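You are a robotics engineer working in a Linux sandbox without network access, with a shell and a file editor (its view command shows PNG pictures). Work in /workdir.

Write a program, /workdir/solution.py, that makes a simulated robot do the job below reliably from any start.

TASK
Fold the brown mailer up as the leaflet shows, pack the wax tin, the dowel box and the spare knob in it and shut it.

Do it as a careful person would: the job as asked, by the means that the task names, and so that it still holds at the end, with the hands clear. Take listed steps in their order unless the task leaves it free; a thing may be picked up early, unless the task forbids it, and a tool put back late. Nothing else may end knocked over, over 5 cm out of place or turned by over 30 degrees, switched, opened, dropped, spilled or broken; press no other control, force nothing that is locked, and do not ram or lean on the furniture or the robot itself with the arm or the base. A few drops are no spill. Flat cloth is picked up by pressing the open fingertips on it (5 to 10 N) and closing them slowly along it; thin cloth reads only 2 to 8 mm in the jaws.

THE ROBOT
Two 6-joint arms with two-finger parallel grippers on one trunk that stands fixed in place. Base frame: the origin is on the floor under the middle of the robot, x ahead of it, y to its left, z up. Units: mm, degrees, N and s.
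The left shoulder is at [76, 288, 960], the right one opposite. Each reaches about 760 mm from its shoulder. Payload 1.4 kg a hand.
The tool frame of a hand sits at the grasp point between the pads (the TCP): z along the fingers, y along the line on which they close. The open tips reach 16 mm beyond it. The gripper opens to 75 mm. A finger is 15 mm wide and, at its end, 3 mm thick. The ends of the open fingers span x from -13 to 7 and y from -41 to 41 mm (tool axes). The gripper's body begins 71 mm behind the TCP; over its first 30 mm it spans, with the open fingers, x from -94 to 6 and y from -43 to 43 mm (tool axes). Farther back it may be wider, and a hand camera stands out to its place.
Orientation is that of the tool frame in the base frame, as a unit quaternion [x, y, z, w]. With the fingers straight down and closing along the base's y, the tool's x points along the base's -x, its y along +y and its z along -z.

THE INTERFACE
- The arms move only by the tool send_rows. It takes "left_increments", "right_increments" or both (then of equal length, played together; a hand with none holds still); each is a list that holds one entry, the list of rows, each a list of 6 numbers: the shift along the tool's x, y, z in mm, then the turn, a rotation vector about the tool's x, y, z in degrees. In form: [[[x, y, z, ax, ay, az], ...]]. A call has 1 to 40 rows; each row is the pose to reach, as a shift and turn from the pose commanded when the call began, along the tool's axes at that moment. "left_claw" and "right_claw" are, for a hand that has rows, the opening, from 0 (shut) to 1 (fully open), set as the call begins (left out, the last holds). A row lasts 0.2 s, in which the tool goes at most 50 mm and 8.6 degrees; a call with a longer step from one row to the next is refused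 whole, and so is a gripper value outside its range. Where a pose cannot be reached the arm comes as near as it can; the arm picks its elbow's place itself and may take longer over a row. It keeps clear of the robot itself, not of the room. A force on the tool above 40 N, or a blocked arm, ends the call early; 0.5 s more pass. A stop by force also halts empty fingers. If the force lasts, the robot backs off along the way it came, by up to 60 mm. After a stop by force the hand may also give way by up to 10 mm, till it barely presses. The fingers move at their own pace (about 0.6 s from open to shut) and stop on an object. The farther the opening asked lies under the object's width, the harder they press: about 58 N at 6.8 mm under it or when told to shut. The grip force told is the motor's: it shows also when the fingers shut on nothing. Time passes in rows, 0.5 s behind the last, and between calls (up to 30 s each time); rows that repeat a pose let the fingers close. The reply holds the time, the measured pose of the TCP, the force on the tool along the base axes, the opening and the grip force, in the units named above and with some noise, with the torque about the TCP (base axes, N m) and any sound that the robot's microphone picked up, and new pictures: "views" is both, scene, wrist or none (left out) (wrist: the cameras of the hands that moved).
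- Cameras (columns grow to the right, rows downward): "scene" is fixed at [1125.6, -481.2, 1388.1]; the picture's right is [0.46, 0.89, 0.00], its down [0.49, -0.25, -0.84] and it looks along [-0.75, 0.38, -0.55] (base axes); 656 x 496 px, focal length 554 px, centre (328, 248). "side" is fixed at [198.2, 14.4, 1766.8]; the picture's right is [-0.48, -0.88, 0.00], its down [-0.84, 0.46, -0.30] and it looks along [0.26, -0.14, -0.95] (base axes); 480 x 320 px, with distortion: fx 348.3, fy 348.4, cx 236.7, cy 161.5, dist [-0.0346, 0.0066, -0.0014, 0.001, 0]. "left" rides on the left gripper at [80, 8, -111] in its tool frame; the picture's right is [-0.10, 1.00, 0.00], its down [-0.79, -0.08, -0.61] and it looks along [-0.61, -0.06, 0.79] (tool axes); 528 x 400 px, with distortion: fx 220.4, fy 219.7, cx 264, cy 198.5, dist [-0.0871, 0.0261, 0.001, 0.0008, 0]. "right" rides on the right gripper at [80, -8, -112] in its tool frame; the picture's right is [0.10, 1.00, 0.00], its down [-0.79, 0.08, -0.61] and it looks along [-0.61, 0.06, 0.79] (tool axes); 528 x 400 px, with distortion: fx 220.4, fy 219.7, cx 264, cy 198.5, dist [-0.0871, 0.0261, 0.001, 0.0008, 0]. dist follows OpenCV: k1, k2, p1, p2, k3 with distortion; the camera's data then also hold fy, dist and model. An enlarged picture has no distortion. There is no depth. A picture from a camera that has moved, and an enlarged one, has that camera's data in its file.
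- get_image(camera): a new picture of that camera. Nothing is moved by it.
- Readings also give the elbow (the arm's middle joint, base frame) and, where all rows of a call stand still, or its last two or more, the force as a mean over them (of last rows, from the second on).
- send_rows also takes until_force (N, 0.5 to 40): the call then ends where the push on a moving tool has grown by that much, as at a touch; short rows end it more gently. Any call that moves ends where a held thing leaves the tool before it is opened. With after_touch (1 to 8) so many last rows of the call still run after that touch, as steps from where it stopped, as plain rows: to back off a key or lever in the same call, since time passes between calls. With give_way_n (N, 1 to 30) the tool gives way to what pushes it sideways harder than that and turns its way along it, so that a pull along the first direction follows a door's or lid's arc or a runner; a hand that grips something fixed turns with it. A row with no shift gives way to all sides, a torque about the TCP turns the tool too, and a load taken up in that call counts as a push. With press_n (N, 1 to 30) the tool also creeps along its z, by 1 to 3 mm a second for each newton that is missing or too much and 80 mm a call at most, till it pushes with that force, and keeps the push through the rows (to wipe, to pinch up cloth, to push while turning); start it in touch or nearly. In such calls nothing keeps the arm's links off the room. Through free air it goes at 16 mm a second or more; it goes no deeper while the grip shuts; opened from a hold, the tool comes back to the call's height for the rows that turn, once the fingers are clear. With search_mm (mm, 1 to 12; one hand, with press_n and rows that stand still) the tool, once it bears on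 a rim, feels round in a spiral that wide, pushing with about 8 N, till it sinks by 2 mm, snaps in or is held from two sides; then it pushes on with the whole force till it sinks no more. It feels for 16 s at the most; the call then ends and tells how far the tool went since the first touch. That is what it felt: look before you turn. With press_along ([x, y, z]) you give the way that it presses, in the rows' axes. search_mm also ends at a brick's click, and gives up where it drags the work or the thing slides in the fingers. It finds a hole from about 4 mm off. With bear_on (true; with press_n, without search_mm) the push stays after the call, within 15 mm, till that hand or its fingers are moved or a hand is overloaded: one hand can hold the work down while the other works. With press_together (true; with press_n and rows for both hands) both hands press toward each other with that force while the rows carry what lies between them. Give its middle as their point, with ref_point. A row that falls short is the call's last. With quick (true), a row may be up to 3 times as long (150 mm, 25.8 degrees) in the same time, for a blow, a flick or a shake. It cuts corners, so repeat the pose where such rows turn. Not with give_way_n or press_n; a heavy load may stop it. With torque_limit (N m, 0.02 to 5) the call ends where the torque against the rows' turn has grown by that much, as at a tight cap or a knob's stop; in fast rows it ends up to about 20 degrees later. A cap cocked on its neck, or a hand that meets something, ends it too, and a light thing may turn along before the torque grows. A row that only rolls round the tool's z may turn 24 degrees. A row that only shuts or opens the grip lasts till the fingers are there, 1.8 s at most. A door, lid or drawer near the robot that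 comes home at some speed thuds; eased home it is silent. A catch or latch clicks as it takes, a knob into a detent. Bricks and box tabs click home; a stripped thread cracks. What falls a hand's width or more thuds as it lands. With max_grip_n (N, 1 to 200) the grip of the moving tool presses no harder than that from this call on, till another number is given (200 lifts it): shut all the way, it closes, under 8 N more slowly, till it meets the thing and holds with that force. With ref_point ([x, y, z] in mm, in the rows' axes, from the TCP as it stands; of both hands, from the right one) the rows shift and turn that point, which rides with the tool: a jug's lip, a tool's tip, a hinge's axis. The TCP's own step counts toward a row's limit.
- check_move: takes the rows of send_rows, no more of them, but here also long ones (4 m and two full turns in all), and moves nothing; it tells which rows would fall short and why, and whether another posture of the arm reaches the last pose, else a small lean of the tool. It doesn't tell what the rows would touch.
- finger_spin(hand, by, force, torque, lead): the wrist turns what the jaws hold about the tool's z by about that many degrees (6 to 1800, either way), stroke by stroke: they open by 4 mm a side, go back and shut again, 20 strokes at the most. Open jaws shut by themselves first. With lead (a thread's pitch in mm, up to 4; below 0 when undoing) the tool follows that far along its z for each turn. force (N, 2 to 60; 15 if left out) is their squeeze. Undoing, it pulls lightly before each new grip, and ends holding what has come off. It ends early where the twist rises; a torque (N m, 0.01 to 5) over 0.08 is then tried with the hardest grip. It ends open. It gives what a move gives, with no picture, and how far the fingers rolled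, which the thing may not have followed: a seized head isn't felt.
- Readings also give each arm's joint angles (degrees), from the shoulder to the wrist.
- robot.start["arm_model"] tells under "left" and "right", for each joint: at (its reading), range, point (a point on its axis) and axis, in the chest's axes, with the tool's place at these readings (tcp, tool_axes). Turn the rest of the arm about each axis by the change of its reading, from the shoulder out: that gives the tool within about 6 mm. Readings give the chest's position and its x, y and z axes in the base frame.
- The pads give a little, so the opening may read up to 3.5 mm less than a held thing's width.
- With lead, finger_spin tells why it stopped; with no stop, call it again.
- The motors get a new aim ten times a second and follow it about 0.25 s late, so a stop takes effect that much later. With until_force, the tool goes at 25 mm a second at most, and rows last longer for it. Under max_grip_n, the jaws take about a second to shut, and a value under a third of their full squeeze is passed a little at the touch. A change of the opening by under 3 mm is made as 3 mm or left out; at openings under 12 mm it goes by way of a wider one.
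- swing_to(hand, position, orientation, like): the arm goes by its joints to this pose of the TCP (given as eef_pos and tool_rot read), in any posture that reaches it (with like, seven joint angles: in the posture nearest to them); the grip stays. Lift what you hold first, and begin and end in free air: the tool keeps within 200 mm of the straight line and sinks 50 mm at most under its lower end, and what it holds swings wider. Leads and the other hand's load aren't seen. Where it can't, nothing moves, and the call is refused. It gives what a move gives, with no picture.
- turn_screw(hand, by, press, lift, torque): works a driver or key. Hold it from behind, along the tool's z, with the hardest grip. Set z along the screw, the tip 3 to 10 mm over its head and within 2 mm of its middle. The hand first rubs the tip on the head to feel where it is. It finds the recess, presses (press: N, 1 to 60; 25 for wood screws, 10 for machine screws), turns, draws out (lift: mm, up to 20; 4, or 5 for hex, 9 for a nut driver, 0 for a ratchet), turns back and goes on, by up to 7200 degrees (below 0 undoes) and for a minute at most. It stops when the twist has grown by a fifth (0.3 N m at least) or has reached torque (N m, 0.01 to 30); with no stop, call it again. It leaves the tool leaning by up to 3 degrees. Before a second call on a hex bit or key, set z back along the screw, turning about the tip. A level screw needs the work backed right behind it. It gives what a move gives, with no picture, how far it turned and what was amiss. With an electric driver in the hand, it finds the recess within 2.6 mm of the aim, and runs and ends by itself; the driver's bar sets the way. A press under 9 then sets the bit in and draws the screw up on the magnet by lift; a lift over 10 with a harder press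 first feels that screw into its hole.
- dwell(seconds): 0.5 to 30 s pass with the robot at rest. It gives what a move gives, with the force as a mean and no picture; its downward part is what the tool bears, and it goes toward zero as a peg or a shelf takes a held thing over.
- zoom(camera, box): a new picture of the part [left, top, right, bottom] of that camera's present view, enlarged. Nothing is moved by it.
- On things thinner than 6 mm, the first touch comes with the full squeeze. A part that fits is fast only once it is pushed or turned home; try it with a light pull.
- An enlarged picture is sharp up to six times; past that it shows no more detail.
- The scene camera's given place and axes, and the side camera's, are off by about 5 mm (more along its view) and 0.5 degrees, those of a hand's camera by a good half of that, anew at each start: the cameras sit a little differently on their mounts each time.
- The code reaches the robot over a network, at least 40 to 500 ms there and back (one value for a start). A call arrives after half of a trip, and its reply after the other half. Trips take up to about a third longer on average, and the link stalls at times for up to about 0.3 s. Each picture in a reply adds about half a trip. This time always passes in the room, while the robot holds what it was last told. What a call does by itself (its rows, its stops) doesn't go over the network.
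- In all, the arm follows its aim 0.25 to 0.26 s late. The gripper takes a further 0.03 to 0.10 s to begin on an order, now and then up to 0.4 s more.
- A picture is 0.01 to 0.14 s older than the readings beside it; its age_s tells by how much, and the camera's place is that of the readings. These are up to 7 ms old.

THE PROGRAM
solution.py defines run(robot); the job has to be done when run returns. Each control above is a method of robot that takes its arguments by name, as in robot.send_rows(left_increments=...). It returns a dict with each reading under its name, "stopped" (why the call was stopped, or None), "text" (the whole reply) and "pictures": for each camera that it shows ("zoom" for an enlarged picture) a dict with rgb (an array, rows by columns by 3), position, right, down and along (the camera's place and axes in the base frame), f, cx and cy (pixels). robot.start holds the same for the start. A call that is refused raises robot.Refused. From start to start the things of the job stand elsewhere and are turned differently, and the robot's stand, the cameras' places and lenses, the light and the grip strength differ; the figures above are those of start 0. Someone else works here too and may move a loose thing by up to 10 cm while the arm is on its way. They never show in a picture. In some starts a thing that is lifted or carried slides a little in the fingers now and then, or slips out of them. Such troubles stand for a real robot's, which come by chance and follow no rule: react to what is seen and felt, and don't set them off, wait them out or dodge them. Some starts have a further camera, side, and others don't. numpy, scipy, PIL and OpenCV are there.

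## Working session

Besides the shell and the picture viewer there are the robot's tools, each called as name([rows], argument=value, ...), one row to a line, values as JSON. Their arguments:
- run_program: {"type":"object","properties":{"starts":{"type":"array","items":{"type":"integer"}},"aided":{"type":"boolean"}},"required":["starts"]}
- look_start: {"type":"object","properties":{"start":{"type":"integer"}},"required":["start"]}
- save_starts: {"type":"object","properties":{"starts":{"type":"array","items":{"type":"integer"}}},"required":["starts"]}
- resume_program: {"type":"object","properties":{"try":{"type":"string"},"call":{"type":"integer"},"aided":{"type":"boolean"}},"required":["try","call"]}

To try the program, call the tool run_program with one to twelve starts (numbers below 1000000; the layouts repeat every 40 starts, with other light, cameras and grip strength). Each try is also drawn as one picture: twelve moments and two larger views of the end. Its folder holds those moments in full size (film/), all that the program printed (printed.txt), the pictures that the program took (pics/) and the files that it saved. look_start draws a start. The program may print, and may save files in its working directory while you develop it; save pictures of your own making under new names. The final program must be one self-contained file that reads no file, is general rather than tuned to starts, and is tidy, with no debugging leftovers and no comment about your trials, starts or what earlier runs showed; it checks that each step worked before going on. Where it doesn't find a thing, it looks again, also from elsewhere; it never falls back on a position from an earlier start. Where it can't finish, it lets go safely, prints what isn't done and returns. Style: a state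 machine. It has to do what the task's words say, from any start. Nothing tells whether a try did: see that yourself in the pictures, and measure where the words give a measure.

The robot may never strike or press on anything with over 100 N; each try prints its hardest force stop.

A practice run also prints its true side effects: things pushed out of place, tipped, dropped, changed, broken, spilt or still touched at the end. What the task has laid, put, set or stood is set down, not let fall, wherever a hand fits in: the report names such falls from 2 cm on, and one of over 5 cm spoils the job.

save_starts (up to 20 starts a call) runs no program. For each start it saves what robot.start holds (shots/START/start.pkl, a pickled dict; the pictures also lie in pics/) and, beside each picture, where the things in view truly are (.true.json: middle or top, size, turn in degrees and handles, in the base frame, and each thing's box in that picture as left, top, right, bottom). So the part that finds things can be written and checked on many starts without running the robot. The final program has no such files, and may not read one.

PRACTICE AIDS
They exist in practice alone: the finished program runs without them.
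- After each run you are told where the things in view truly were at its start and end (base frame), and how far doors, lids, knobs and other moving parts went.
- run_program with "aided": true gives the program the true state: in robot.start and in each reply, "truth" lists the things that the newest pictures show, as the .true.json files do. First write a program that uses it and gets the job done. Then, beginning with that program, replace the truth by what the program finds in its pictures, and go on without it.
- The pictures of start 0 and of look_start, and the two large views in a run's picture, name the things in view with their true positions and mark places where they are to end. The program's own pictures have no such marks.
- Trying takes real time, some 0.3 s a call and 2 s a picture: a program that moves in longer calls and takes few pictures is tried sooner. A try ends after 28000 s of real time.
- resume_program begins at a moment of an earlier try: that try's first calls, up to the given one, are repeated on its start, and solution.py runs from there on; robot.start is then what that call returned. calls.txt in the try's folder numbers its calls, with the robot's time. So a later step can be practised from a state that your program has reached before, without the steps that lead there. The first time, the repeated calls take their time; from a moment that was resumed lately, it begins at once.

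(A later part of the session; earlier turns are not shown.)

run_program(starts=[120,121,122,123,124,125])

```text
start 120: the program ran to its end; ended at 992 s after 562 calls; force stops 0; side effects: none; picture: runs/104_start120/film.png
truly, at the start (base frame, mm): brown mailer middle [494.0, -73.0, 741.0], turned 39.0 degrees; wax tin middle [598.0, 244.0, 750.0], turned -177.0 degrees; brown mailer inside top [491.0, -70.0, 742.0], turned 39.0 degrees; dowel box middle [554.0, -267.0, 750.0], turned -143.0 degrees; spare knob middle [428.0, -300.0, 751.0], turned 103.0 degrees; brown mailer tuck flap middle [340.0, 115.0, 741.0], turned to -0.0 degrees (shut 90.0, open 0.0); brown mailer left lid wing middle [305.0, -12.0, 741.0], turned to 0.0 degrees (shut 90.0, open 0.0); brown mailer lid middle [389.0, 54.0, 741.0], turned to -0.0 degrees (shut 90.0, open 0.0); brown mailer left back ear middle [351.0, -85.0, 741.0], turned to 0.0 degrees (shut 90.0, open 0.0); brown mailer back wall middle [441.0, -9.0, 741.0], turned to -0.0 degrees (shut 90.0, open 0.0); brown mailer left inner wall middle [353.0, -188.0, 741.0], turned to 0.0 degrees (shut 90.0, open 0.0); brown mailer right lid wing middle [471.0, 124.0, 741.0], turned to 0.0 degrees (shut 90.0, open 0.0); brown mailer left wall top middle [376.0, -170.0, 741.0], turned to 0.0 degrees (shut 90.0, open 0.0); brown mailer left outer wall middle [398.0, -151.0, 741.0], turned to -0.0 degrees (shut 90.0, open 0.0); brown mailer left front ear middle [454.0, -211.0, 741.0], turned to -0.0 degrees (shut 90.0, open 0.0); brown mailer right back ear middle [533.0, 64.0, 741.0], turned to 0.0 degrees (shut 90.0, open 0.0)
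truly, at the end (base frame, mm): brown mailer middle [395.0, 3.0, 741.0], turned -95.0 degrees; wax tin middle [411.0, 35.0, 752.0], turned -153.0 degrees; brown mailer inside top [399.0, 3.0, 742.0], turned -95.0 degrees; dowel box middle [390.0, -40.0, 752.0], turned 173.0 degrees; spare knob middle [373.0, 9.0, 753.0], turned 69.0 degrees; brown mailer right wall top middle [387.0, -90.0, 795.0], turned to 87.7 degrees (shut 90.0, open 0.0); brown mailer left wall top middle [404.0, 97.0, 795.0], turned to 92.9 degrees (shut 90.0, open 0.0); brown mailer right front ear middle [355.0, -87.0, 767.0], turned to 89.5 degrees (shut 90.0, open 0.0); brown mailer right lid wing middle [386.0, -79.0, 773.0], turned to 102.4 degrees (shut 90.0, open 0.0); brown mailer right outer wall middle [386.0, -92.0, 768.0], turned to 89.5 degrees (shut 90.0, open 0.0); brown mailer right inner wall middle [387.0, -87.0, 769.0], turned to 92.5 degrees (shut 90.0, open 0.0); brown mailer left front ear middle [372.0, 100.0, 767.0], turned to 89.5 degrees (shut 90.0, open 0.0); brown mailer left lid wing middle [402.0, 86.0, 773.0], turned to 102.2 degrees (shut 90.0, open 0.0); brown mailer left outer wall middle [404.0, 99.0, 768.0], turned to 89.5 degrees (shut 90.0, open 0.0); brown mailer right back ear middle [417.0, -93.0, 766.0], turned to 89.5 degrees (shut 90.0, open 0.0); brown mailer left inner wall middle [404.0, 94.0, 768.0], turned to 86.3 degrees (shut 90.0, open 0.0)
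truly, parts that move: brown mailer tuck flap turns from 90 (shut) to 0 (open) degrees: -0 at the start, -4.8 to 114.5 on the way, 88.8 at the end; brown mailer left lid wing turns from 90 (shut) to 0 (open) degrees: 0 at the start, -0.7 to 172 on the way, 102.2 at the end; brown mailer lid turns from 90 (shut) to 0 (open) degrees: -0 at the start, -35.1 to 90.8 on the way, 90.8 at the end; brown mailer left back ear turns from 90 (shut) to 0 (open) degrees: 0 at the start, 0 to 154.3 on the way, 89.5 at the end; brown mailer back wall turns from 90 (shut) to 0 (open) degrees: -0 at the start, -0.2 to 143.5 on the way, 91.4 at the end; brown mailer left inner wall turns from 90 (shut) to 0 (open) degrees: 0 at the start, -0.4 to 108.4 on the way, 86.3 at the end; brown mailer right lid wing turns from 90 (shut) to 0 (open) degrees: 0 at the start, -0.1 to 172 on the way, 102.4 at the end; brown mailer left wall top turns from 90 (shut) to 0 (open) degrees: 0 at the start, -0.9 to 101 on the way, 92.9 at the end
The mailer is folded, packed and shut.

start 121: the program ran to its end; ended at 1072 s after 602 calls; force stops 0; side effects: none; picture: runs/104_start121/film.png
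truly, at the start (base frame, mm): brown mailer middle [357.0, 21.0, 741.0], turned -74.0 degrees; wax tin middle [319.0, 395.0, 750.0], turned -96.0 degrees; brown mailer inside top [361.0, 22.0, 742.0], turned -74.0 degrees; dowel box middle [384.0, -274.0, 750.0], turned -131.0 degrees; spare knob middle [288.0, -211.0, 751.0], turned -2.0 degrees; brown mailer right front ear middle [312.0, -115.0, 741.0], turned to -0.0 degrees (shut 90.0, open 0.0); brown mailer left outer wall middle [322.0, 139.0, 741.0], turned to 0.0 degrees (shut 90.0, open 0.0); brown mailer left wall top middle [314.0, 167.0, 741.0], turned to 0.0 degrees (shut 90.0, open 0.0); brown mailer left front ear middle [246.0, 111.0, 741.0], turned to -0.0 degrees (shut 90.0, open 0.0); brown mailer left inner wall middle [306.0, 195.0, 741.0], turned to 0.0 degrees (shut 90.0, open 0.0); brown mailer right outer wall middle [392.0, -97.0, 741.0], turned to 0.0 degrees (shut 90.0, open 0.0); brown mailer right wall top middle [400.0, -125.0, 741.0], turned to 0.0 degrees (shut 90.0, open 0.0); brown mailer left back ear middle [402.0, 157.0, 741.0], turned to 0.0 degrees (shut 90.0, open 0.0); brown mailer right inner wall middle [408.0, -152.0, 741.0], turned to 0.0 degrees (shut 90.0, open 0.0); brown mailer front wall middle [278.0, -2.0, 741.0], turned to 0.0 degrees (shut 90.0, open 0.0); brown mailer back wall middle [437.0, 45.0, 741.0], turned to -0.0 degrees (shut 90.0, open 0.0)
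truly, at the end (base frame, mm): brown mailer middle [365.0, -1.0, 741.0], turned -97.0 degrees; wax tin middle [378.0, 33.0, 752.0], turned -73.0 degrees; brown mailer inside top [369.0, -1.0, 742.0], turned -97.0 degrees; dowel box middle [359.0, -45.0, 752.0], turned 173.0 degrees; spare knob middle [344.0, 5.0, 753.0], turned -54.0 degrees; brown mailer right wall top middle [355.0, -94.0, 795.0], turned to 89.0 degrees (shut 90.0, open 0.0); brown mailer left wall top middle [376.0, 92.0, 795.0], turned to 94.6 degrees (shut 90.0, open 0.0); brown mailer right front ear middle [323.0, -90.0, 767.0], turned to 89.5 degrees (shut 90.0, open 0.0); brown mailer right lid wing middle [354.0, -84.0, 773.0], turned to 99.1 degrees (shut 90.0, open 0.0); brown mailer right outer wall middle [354.0, -96.0, 768.0], turned to 89.5 degrees (shut 90.0, open 0.0); brown mailer right inner wall middle [355.0, -91.0, 769.0], turned to 91.1 degrees (shut 90.0, open 0.0); brown mailer left front ear middle [344.0, 96.0, 767.0], turned to 89.5 degrees (shut 90.0, open 0.0); brown mailer right back ear middle [385.0, -97.0, 766.0], turned to 89.5 degrees (shut 90.0, open 0.0); brown mailer left lid wing middle [374.0, 82.0, 773.0], turned to 102.4 degrees (shut 90.0, open 0.0); brown mailer left outer wall middle [376.0, 95.0, 768.0], turned to 89.5 degrees (shut 90.0, open 0.0); brown mailer lid middle [365.0, -1.0, 793.0], turned to 90.8 degrees (shut 90.0, open 0.0)
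truly, parts that move: brown mailer right front ear turns from 90 (shut) to 0 (open) degrees: -0 at the start, -13.3 to 153.4 on the way, 89.5 at the end; brown mailer left outer wall turns from 90 (shut) to 0 (open) degrees: 0 at the start, 0 to 90.5 on the way, 89.5 at the end; brown mailer left wall top turns from 90 (shut) to 0 (open) degrees: 0 at the start, -0.1 to 101 on the way, 94.6 at the end; brown mailer left front ear turns from 90 (shut) to 0 (open) degrees: -0 at the start, -13.3 to 155.1 on the way, 89.5 at the end; brown mailer left inner wall turns from 90 (shut) to 0 (open) degrees: 0 at the start, 0 to 107.7 on the way, 84.6 at the end; brown mailer right outer wall turns from 90 (shut) to 0 (open) degrees: 0 at the start, -1.9 to 90.5 on the way, 89.5 at the end; brown mailer right wall top turns from 90 (shut) to 0 (open) degrees: 0 at the start, -0.4 to 103.5 on the way, 89 at the end; brown mailer left back ear turns from 90 (shut) to 0 (open) degrees: 0 at the start, 0 to 153 on the way, 89.5 at the end
The mailer is folded, packed and shut.

start 122: the program ran to its end; ended at 1072 s after 569 calls; force stops 1, the hardest at 40 N; side effects: none; picture: runs/104_start122/film.png
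truly, at the start (base frame, mm): brown mailer middle [393.0, 124.0, 741.0], turned -75.0 degrees; wax tin middle [547.0, 392.0, 750.0], turned -149.0 degrees; brown mailer inside top [397.0, 125.0, 742.0], turned -75.0 degrees; dowel box middle [333.0, -199.0, 750.0], turned 154.0 degrees; spare knob middle [459.0, -155.0, 751.0], turned 77.0 degrees; brown mailer right front ear middle [346.0, -11.0, 741.0], turned to -0.0 degrees (shut 90.0, open 0.0); brown mailer right inner wall middle [442.0, -51.0, 741.0], turned to 0.0 degrees (shut 90.0, open 0.0); brown mailer right wall top middle [434.0, -23.0, 741.0], turned to 0.0 degrees (shut 90.0, open 0.0); brown mailer right outer wall middle [426.0, 5.0, 741.0], turned to 0.0 degrees (shut 90.0, open 0.0); brown mailer left front ear middle [284.0, 216.0, 741.0], turned to -0.0 degrees (shut 90.0, open 0.0); brown mailer front wall middle [314.0, 102.0, 741.0], turned to 0.0 degrees (shut 90.0, open 0.0); brown mailer left outer wall middle [361.0, 243.0, 741.0], turned to 0.0 degrees (shut 90.0, open 0.0); brown mailer left wall top middle [353.0, 271.0, 741.0], turned to 0.0 degrees (shut 90.0, open 0.0); brown mailer right back ear middle [503.0, 32.0, 741.0], turned to 0.0 degrees (shut 90.0, open 0.0); brown mailer left inner wall middle [345.0, 299.0, 741.0], turned to 0.0 degrees (shut 90.0, open 0.0); brown mailer left back ear middle [440.0, 259.0, 741.0], turned to 0.0 degrees (shut 90.0, open 0.0)
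truly, at the end (base frame, mm): brown mailer middle [380.0, 11.0, 741.0], turned -102.0 degrees; wax tin middle [397.0, 43.0, 752.0], turned -130.0 degrees; brown mailer inside top [384.0, 10.0, 742.0], turned -102.0 degrees; dowel box middle [366.0, -32.0, 752.0], turned 169.0 degrees; spare knob middle [356.0, 17.0, 753.0], turned 35.0 degrees; brown mailer right wall top middle [361.0, -81.0, 795.0], turned to 87.9 degrees (shut 90.0, open 0.0); brown mailer left wall top middle [399.0, 103.0, 795.0], turned to 87.6 degrees (shut 90.0, open 0.0); brown mailer right front ear middle [330.0, -74.0, 767.0], turned to 89.5 degrees (shut 90.0, open 0.0); brown mailer right lid wing middle [362.0, -71.0, 773.0], turned to 99.4 degrees (shut 90.0, open 0.0); brown mailer right outer wall middle [361.0, -83.0, 768.0], turned to 89.5 degrees (shut 90.0, open 0.0); brown mailer right inner wall middle [362.0, -78.0, 769.0], turned to 91.4 degrees (shut 90.0, open 0.0); brown mailer left front ear middle [367.0, 109.0, 767.0], turned to 89.5 degrees (shut 90.0, open 0.0); brown mailer right back ear middle [391.0, -87.0, 766.0], turned to 89.5 degrees (shut 90.0, open 0.0); brown mailer left lid wing middle [395.0, 93.0, 773.0], turned to 102.4 degrees (shut 90.0, open 0.0); brown mailer left outer wall middle [399.0, 105.0, 768.0], turned to 89.5 degrees (shut 90.0, open 0.0); brown mailer left inner wall middle [398.0, 101.0, 769.0], turned to 92.3 degrees (shut 90.0, open 0.0)
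truly, parts that move: brown mailer right front ear turns from 90 (shut) to 0 (open) degrees: -0 at the start, -12.3 to 154.4 on the way, 89.5 at the end; brown mailer right inner wall turns from 90 (shut) to 0 (open) degrees: 0 at the start, 0 to 107.6 on the way, 91.4 at the end; brown mailer right wall top turns from 90 (shut) to 0 (open) degrees: 0 at the start, -0.4 to 101.8 on the way, 87.9 at the end; brown mailer right outer wall turns from 90 (shut) to 0 (open) degrees: 0 at the start, -2.2 to 90.5 on the way, 89.5 at the end; brown mailer left front ear turns from 90 (shut) to 0 (open) degrees: -0 at the start, -12.3 to 151.7 on the way, 89.5 at the end; brown mailer front wall turns from 90 (shut) to 0 (open) degrees: 0 at the start, -22.4 to 146.7 on the way, 89.1 at the end; brown mailer left outer wall turns from 90 (shut) to 0 (open) degrees: 0 at the start, 0 to 90.5 on the way, 89.5 at the end; brown mailer left wall top turns from 90 (shut) to 0 (open) degrees: 0 at the start, -0.1 to 101 on the way, 87.6 at the end
The mailer is folded, packed and shut.

start 123: the program ran to its end; ended at 1272 s after 615 calls; force stops 0; side effects: none; picture: runs/104_start123/film.png
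truly, at the start (base frame, mm): brown mailer middle [489.0, -19.0, 741.0], turned -82.0 degrees; wax tin middle [566.0, 342.0, 750.0], turned -134.0 degrees; brown mailer inside top [493.0, -18.0, 742.0], turned -82.0 degrees; dowel box middle [570.0, -324.0, 750.0], turned -114.0 degrees; spare knob middle [504.0, -441.0, 751.0], turned 94.0 degrees; brown mailer left front ear middle [392.0, 86.0, 741.0], turned to -0.0 degrees (shut 90.0, open 0.0); brown mailer right front ear middle [426.0, -147.0, 741.0], turned to -0.0 degrees (shut 90.0, open 0.0); brown mailer front wall middle [408.0, -31.0, 741.0], turned to 0.0 degrees (shut 90.0, open 0.0); brown mailer left outer wall middle [472.0, 103.0, 741.0], turned to 0.0 degrees (shut 90.0, open 0.0); brown mailer left wall top middle [468.0, 132.0, 741.0], turned to 0.0 degrees (shut 90.0, open 0.0); brown mailer left inner wall middle [463.0, 161.0, 741.0], turned to 0.0 degrees (shut 90.0, open 0.0); brown mailer right wall top middle [511.0, -169.0, 741.0], turned to 0.0 degrees (shut 90.0, open 0.0); brown mailer right inner wall middle [515.0, -198.0, 741.0], turned to 0.0 degrees (shut 90.0, open 0.0); brown mailer right outer wall middle [507.0, -140.0, 741.0], turned to 0.0 degrees (shut 90.0, open 0.0); brown mailer left back ear middle [553.0, 110.0, 741.0], turned to 0.0 degrees (shut 90.0, open 0.0); brown mailer right back ear middle [587.0, -124.0, 741.0], turned to 0.0 degrees (shut 90.0, open 0.0)
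truly, at the end (base frame, mm): brown mailer middle [380.0, 3.0, 741.0], turned -96.0 degrees; wax tin middle [396.0, 36.0, 752.0], turned -108.0 degrees; brown mailer inside top [384.0, 3.0, 742.0], turned -96.0 degrees; dowel box middle [371.0, -38.0, 752.0], turned 173.0 degrees; spare knob middle [357.0, 10.0, 753.0], turned 57.0 degrees; brown mailer right wall top middle [369.0, -90.0, 795.0], turned to 87.1 degrees (shut 90.0, open 0.0); brown mailer left wall top middle [390.0, 96.0, 795.0], turned to 94.6 degrees (shut 90.0, open 0.0); brown mailer right front ear middle [338.0, -87.0, 767.0], turned to 89.5 degrees (shut 90.0, open 0.0); brown mailer right lid wing middle [369.0, -80.0, 773.0], turned to 102.1 degrees (shut 90.0, open 0.0); brown mailer right outer wall middle [369.0, -93.0, 768.0], turned to 89.5 degrees (shut 90.0, open 0.0); brown mailer right inner wall middle [370.0, -88.0, 769.0], turned to 93.0 degrees (shut 90.0, open 0.0); brown mailer left front ear middle [358.0, 99.0, 767.0], turned to 89.5 degrees (shut 90.0, open 0.0); brown mailer right back ear middle [400.0, -93.0, 766.0], turned to 89.5 degrees (shut 90.0, open 0.0); brown mailer left lid wing middle [387.0, 86.0, 773.0], turned to 102.5 degrees (shut 90.0, open 0.0); brown mailer lid middle [380.0, 3.0, 793.0], turned to 90.7 degrees (shut 90.0, open 0.0); brown mailer left outer wall middle [390.0, 98.0, 768.0], turned to 89.5 degrees (shut 90.0, open 0.0)
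truly, parts that move: brown mailer left front ear turns from 90 (shut) to 0 (open) degrees: -0 at the start, -13.3 to 154.7 on the way, 89.5 at the end; brown mailer right front ear turns from 90 (shut) to 0 (open) degrees: -0 at the start, -13.3 to 155.3 on the way, 89.5 at the end; brown mailer front wall turns from 90 (shut) to 0 (open) degrees: 0 at the start, -26.7 to 147.2 on the way, 89 at the end; brown mailer left outer wall turns from 90 (shut) to 0 (open) degrees: 0 at the start, -8.2 to 90.5 on the way, 89.5 at the end; brown mailer left wall top turns from 90 (shut) to 0 (open) degrees: 0 at the start, 0 to 103.4 on the way, 94.6 at the end; brown mailer left inner wall turns from 90 (shut) to 0 (open) degrees: 0 at the start, -0.1 to 108.1 on the way, 84.6 at the end; brown mailer right wall top turns from 90 (shut) to 0 (open) degrees: 0 at the start, -0.5 to 103.1 on the way, 87.1 at the end; brown mailer right inner wall turns from 90 (shut) to 0 (open) degrees: 0 at the start, 0 to 108 on the way, 93 at the end
In "clear": a move was stopped (stopped in row 5 (left hand): the held thing left the tool; the commanded pose is now the measured one).
The mailer is folded, packed and shut.

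start 124: the program ran to its end; ended at 983 s after 567 calls; force stops 1, the hardest at 40 N; side effects: none; picture: runs/104_start124/film.png
truly, at the start (base frame, mm): brown mailer middle [392.0, 44.0, 741.0], turned 125.0 degrees; wax tin middle [360.0, 245.0, 750.0], turned -159.0 degrees; brown mailer inside top [388.0, 42.0, 742.0], turned 125.0 degrees; dowel box middle [417.0, -445.0, 750.0], turned 20.0 degrees; spare knob middle [466.0, -310.0, 751.0], turned -145.0 degrees; brown mailer right outer wall middle [321.0, 145.0, 741.0], turned to 0.0 degrees (shut 90.0, open 0.0); brown mailer right back ear middle [257.0, 94.0, 741.0], turned to 0.0 degrees (shut 90.0, open 0.0); brown mailer right wall top middle [304.0, 169.0, 741.0], turned to 0.0 degrees (shut 90.0, open 0.0); brown mailer right inner wall middle [288.0, 192.0, 741.0], turned to 0.0 degrees (shut 90.0, open 0.0); brown mailer back wall middle [324.0, -4.0, 741.0], turned to -0.0 degrees (shut 90.0, open 0.0); brown mailer right front ear middle [391.0, 187.0, 741.0], turned to -0.0 degrees (shut 90.0, open 0.0); brown mailer front wall middle [459.0, 91.0, 741.0], turned to 0.0 degrees (shut 90.0, open 0.0); brown mailer right lid wing middle [193.0, 36.0, 741.0], turned to 0.0 degrees (shut 90.0, open 0.0); brown mailer lid middle [257.0, -51.0, 741.0], turned to -0.0 degrees (shut 90.0, open 0.0); brown mailer left lid wing middle [317.0, -140.0, 741.0], turned to 0.0 degrees (shut 90.0, open 0.0); brown mailer left outer wall middle [462.0, -57.0, 741.0], turned to -0.0 degrees (shut 90.0, open 0.0)
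truly, at the end (base frame, mm): brown mailer middle [373.0, -5.0, 741.0], turned -96.0 degrees; wax tin middle [391.0, 28.0, 752.0], turned -90.0 degrees; brown mailer inside top [377.0, -6.0, 742.0], turned -96.0 degrees; dowel box middle [361.0, -47.0, 752.0], turned -8.0 degrees; spare knob middle [352.0, 1.0, 753.0], turned 175.0 degrees; brown mailer right wall top middle [362.0, -98.0, 795.0], turned to 87.7 degrees (shut 90.0, open 0.0); brown mailer left wall top middle [383.0, 88.0, 795.0], turned to 89.5 degrees (shut 90.0, open 0.0); brown mailer right front ear middle [330.0, -95.0, 767.0], turned to 89.5 degrees (shut 90.0, open 0.0); brown mailer right lid wing middle [362.0, -88.0, 773.0], turned to 102.3 degrees (shut 90.0, open 0.0); brown mailer right outer wall middle [362.0, -101.0, 768.0], turned to 89.5 degrees (shut 90.0, open 0.0); brown mailer right inner wall middle [362.0, -95.0, 769.0], turned to 91.5 degrees (shut 90.0, open 0.0); brown mailer right back ear middle [393.0, -102.0, 766.0], turned to 89.5 degrees (shut 90.0, open 0.0); brown mailer left front ear middle [351.0, 92.0, 767.0], turned to 89.5 degrees (shut 90.0, open 0.0); brown mailer lid middle [373.0, -5.0, 793.0], turned to 90.8 degrees (shut 90.0, open 0.0); brown mailer left lid wing middle [381.0, 79.0, 773.0], turned to 100.0 degrees (shut 90.0, open 0.0); brown mailer left outer wall middle [383.0, 90.0, 768.0], turned to 89.5 degrees (shut 90.0, open 0.0)
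truly, parts that move: brown mailer right outer wall turns from 90 (shut) to 0 (open) degrees: 0 at the start, -2.2 to 90.5 on the way, 89.5 at the end; brown mailer right back ear turns from 90 (shut) to 0 (open) degrees: 0 at the start, -3.4 to 150.6 on the way, 89.5 at the end; brown mailer right wall top turns from 90 (shut) to 0 (open) degrees: 0 at the start, -0.4 to 100.8 on the way, 87.7 at the end; brown mailer right inner wall turns from 90 (shut) to 0 (open) degrees: 0 at the start, 0 to 107.5 on the way, 91.5 at the end; brown mailer back wall turns from 90 (shut) to 0 (open) degrees: -0 at the start, -0 to 143.4 on the way, 91.4 at the end; brown mailer right front ear turns from 90 (shut) to 0 (open) degrees: -0 at the start, -9 to 153.5 on the way, 89.5 at the end; brown mailer front wall turns from 90 (shut) to 0 (open) degrees: 0 at the start, -24.7 to 145.1 on the way, 89.1 at the end; brown mailer right lid wing turns from 90 (shut) to 0 (open) degrees: 0 at the start, -0.1 to 172 on the way, 102.3 at the end
The mailer is folded, packed and shut.

start 125: the program ran to its end; ended at 1127 s after 579 calls; force stops 0; side effects: none; picture: runs/104_start125/film.png
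truly, at the start (base frame, mm): brown mailer middle [371.0, -173.0, 741.0], turned 63.0 degrees; wax tin middle [505.0, 35.0, 750.0], turned -41.0 degrees; brown mailer inside top [368.0, -171.0, 742.0], turned 63.0 degrees; dowel box middle [341.0, -465.0, 750.0], turned -55.0 degrees; spare knob middle [234.0, -462.0, 751.0], turned -177.0 degrees; brown mailer right lid wing middle [270.0, -2.0, 741.0], turned to 0.0 degrees (shut 90.0, open 0.0); brown mailer left inner wall middle [290.0, -335.0, 741.0], turned to 0.0 degrees (shut 90.0, open 0.0); brown mailer right back ear middle [351.0, -31.0, 741.0], turned to 0.0 degrees (shut 90.0, open 0.0); brown mailer left wall top middle [303.0, -309.0, 741.0], turned to 0.0 degrees (shut 90.0, open 0.0); brown mailer lid middle [224.0, -99.0, 741.0], turned to -0.0 degrees (shut 90.0, open 0.0); brown mailer left outer wall middle [316.0, -283.0, 741.0], turned to -0.0 degrees (shut 90.0, open 0.0); brown mailer left back ear middle [245.0, -241.0, 741.0], turned to 0.0 degrees (shut 90.0, open 0.0); brown mailer back wall middle [297.0, -135.0, 741.0], turned to -0.0 degrees (shut 90.0, open 0.0); brown mailer tuck flap middle [153.0, -63.0, 741.0], turned to -0.0 degrees (shut 90.0, open 0.0); brown mailer left front ear middle [391.0, -314.0, 741.0], turned to -0.0 degrees (shut 90.0, open 0.0); brown mailer right outer wall middle [426.0, -63.0, 741.0], turned to -0.0 degrees (shut 90.0, open 0.0)
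truly, at the end (base frame, mm): brown mailer middle [362.0, -6.0, 741.0], turned -98.0 degrees; wax tin middle [369.0, 28.0, 752.0], turned 11.0 degrees; brown mailer inside top [366.0, -7.0, 742.0], turned -98.0 degrees; dowel box middle [354.0, -49.0, 752.0], turned -8.0 degrees; spare knob middle [338.0, -2.0, 753.0], turned 146.0 degrees; brown mailer right wall top middle [349.0, -99.0, 795.0], turned to 94.1 degrees (shut 90.0, open 0.0); brown mailer left wall top middle [374.0, 87.0, 795.0], turned to 87.9 degrees (shut 90.0, open 0.0); brown mailer right lid wing middle [349.0, -89.0, 773.0], turned to 101.5 degrees (shut 90.0, open 0.0); brown mailer right front ear middle [318.0, -95.0, 767.0], turned to 89.5 degrees (shut 90.0, open 0.0); brown mailer right outer wall middle [349.0, -101.0, 768.0], turned to 89.5 degrees (shut 90.0, open 0.0); brown mailer right inner wall middle [350.0, -96.0, 768.0], turned to 85.1 degrees (shut 90.0, open 0.0); brown mailer right back ear middle [380.0, -103.0, 766.0], turned to 89.5 degrees (shut 90.0, open 0.0); brown mailer left front ear middle [342.0, 91.0, 767.0], turned to 89.5 degrees (shut 90.0, open 0.0); brown mailer lid middle [361.0, -6.0, 793.0], turned to 90.8 degrees (shut 90.0, open 0.0); brown mailer left lid wing middle [371.0, 78.0, 773.0], turned to 98.4 degrees (shut 90.0, open 0.0); brown mailer left outer wall middle [374.0, 89.0, 768.0], turned to 89.5 degrees (shut 90.0, open 0.0)
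truly, parts that move: brown mailer right lid wing turns from 90 (shut) to 0 (open) degrees: 0 at the start, 0 to 170.5 on the way, 101.5 at the end; brown mailer left inner wall turns from 90 (shut) to 0 (open) degrees: 0 at the start, 0 to 107.6 on the way, 92.2 at the end; brown mailer right back ear turns from 90 (shut) to 0 (open) degrees: 0 at the start, -3.5 to 152 on the way, 89.5 at the end; brown mailer left wall top turns from 90 (shut) to 0 (open) degrees: 0 at the start, -0.1 to 100.9 on the way, 87.9 at the end; brown mailer lid turns from 90 (shut) to 0 (open) degrees: -0 at the start, -34.9 to 90.8 on the way, 90.8 at the end; brown mailer left outer wall turns from 90 (shut) to 0 (open) degrees: -0 at the start, -1.2 to 90.5 on the way, 89.5 at the end; brown mailer left back ear turns from 90 (shut) to 0 (open) degrees: 0 at the start, 0 to 149 on the way, 89.5 at the end; brown mailer back wall turns from 90 (shut) to 0 (open) degrees: -0 at the start, -0 to 143.4 on the way, 91.4 at the end
The mailer is folded, packed and shut.
```

View /workdir/runs/104_start123/film.png

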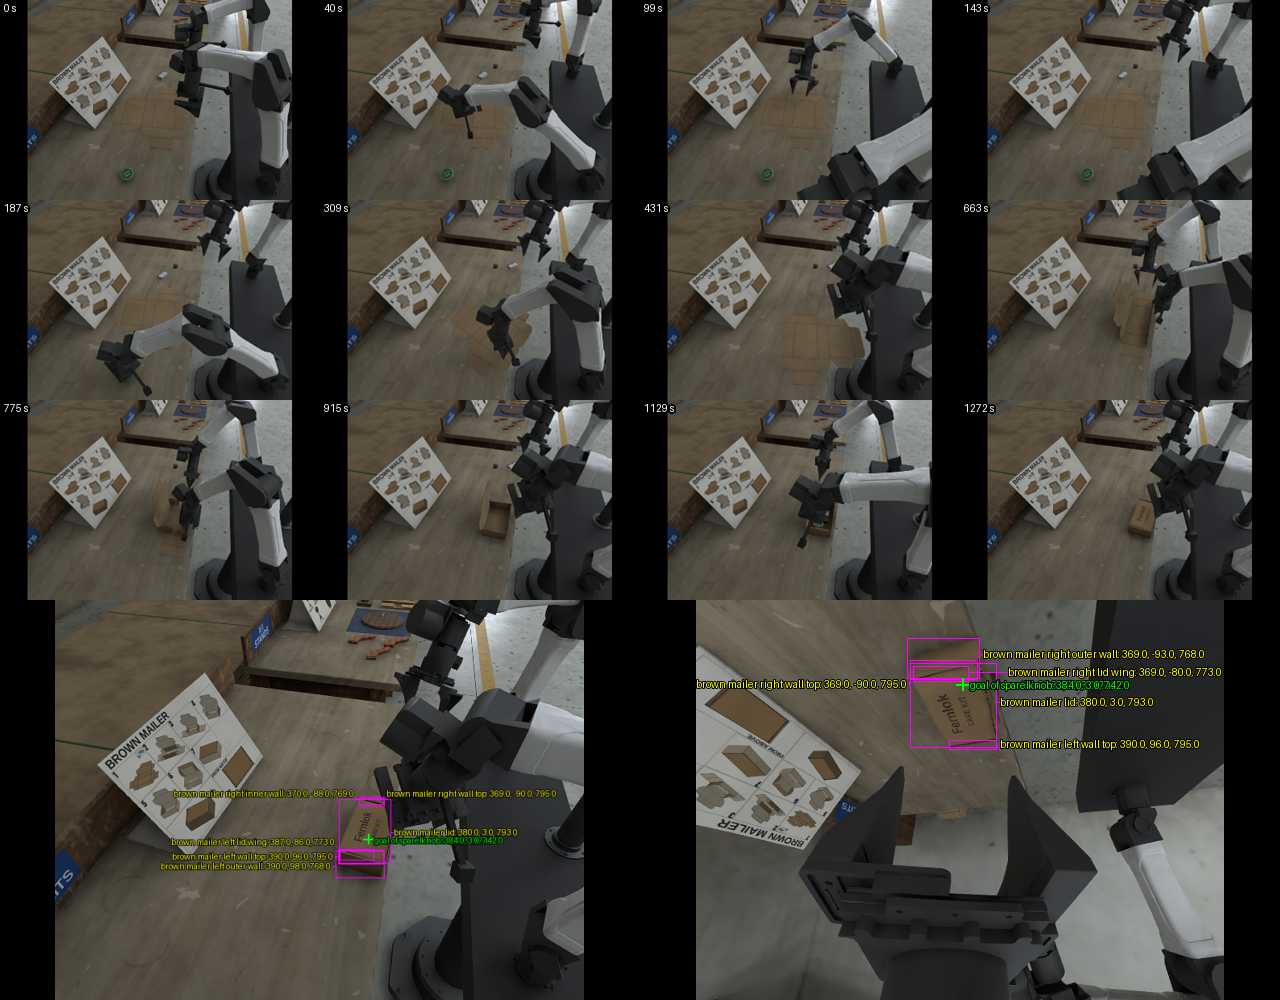

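```bash
cd /workdir && for s in 122 123 124; do echo == $s; cat runs/104_start$s/printed.txt | tail -5; grep -n -i -E "stop" runs/104_start$s/calls.txt | head -8 | cut -c1-260; done; ls runs/104_start123
```

```text
== 122
The mailer is folded, packed and shut.
== 123
In "clear": a move was stopped (stopped in row 5 (left hand): the held thing left the tool; the commanded pose is now the measured one).
The mailer is folded, packed and shut.
== 124
The mailer is folded, packed and shut.
calls.txt
film
film.png
pics
printed.txt
solution.py
```

```bash
cd /workdir && head -3 runs/104_start122/calls.txt | cut -c1-300; grep -n -i -E "force|40" runs/104_start122/calls.txt | head -10 | cut -c1-220
```

```text
1 10.6 s send_rows
2 14.3 s send_rows
3 14.5 s get_image
20:20 40.2 s send_rows
21:21 40.3 s get_image
40:40 82.1 s get_image
76:76 140.4 s send_rows
140:140 265.4 s zoom
217:217 400.5 s send_rows
218:218 402.0 s send_rows
219:219 404.1 s send_rows
220:220 406.6 s send_rows
221:221 407.7 s send_rows
```

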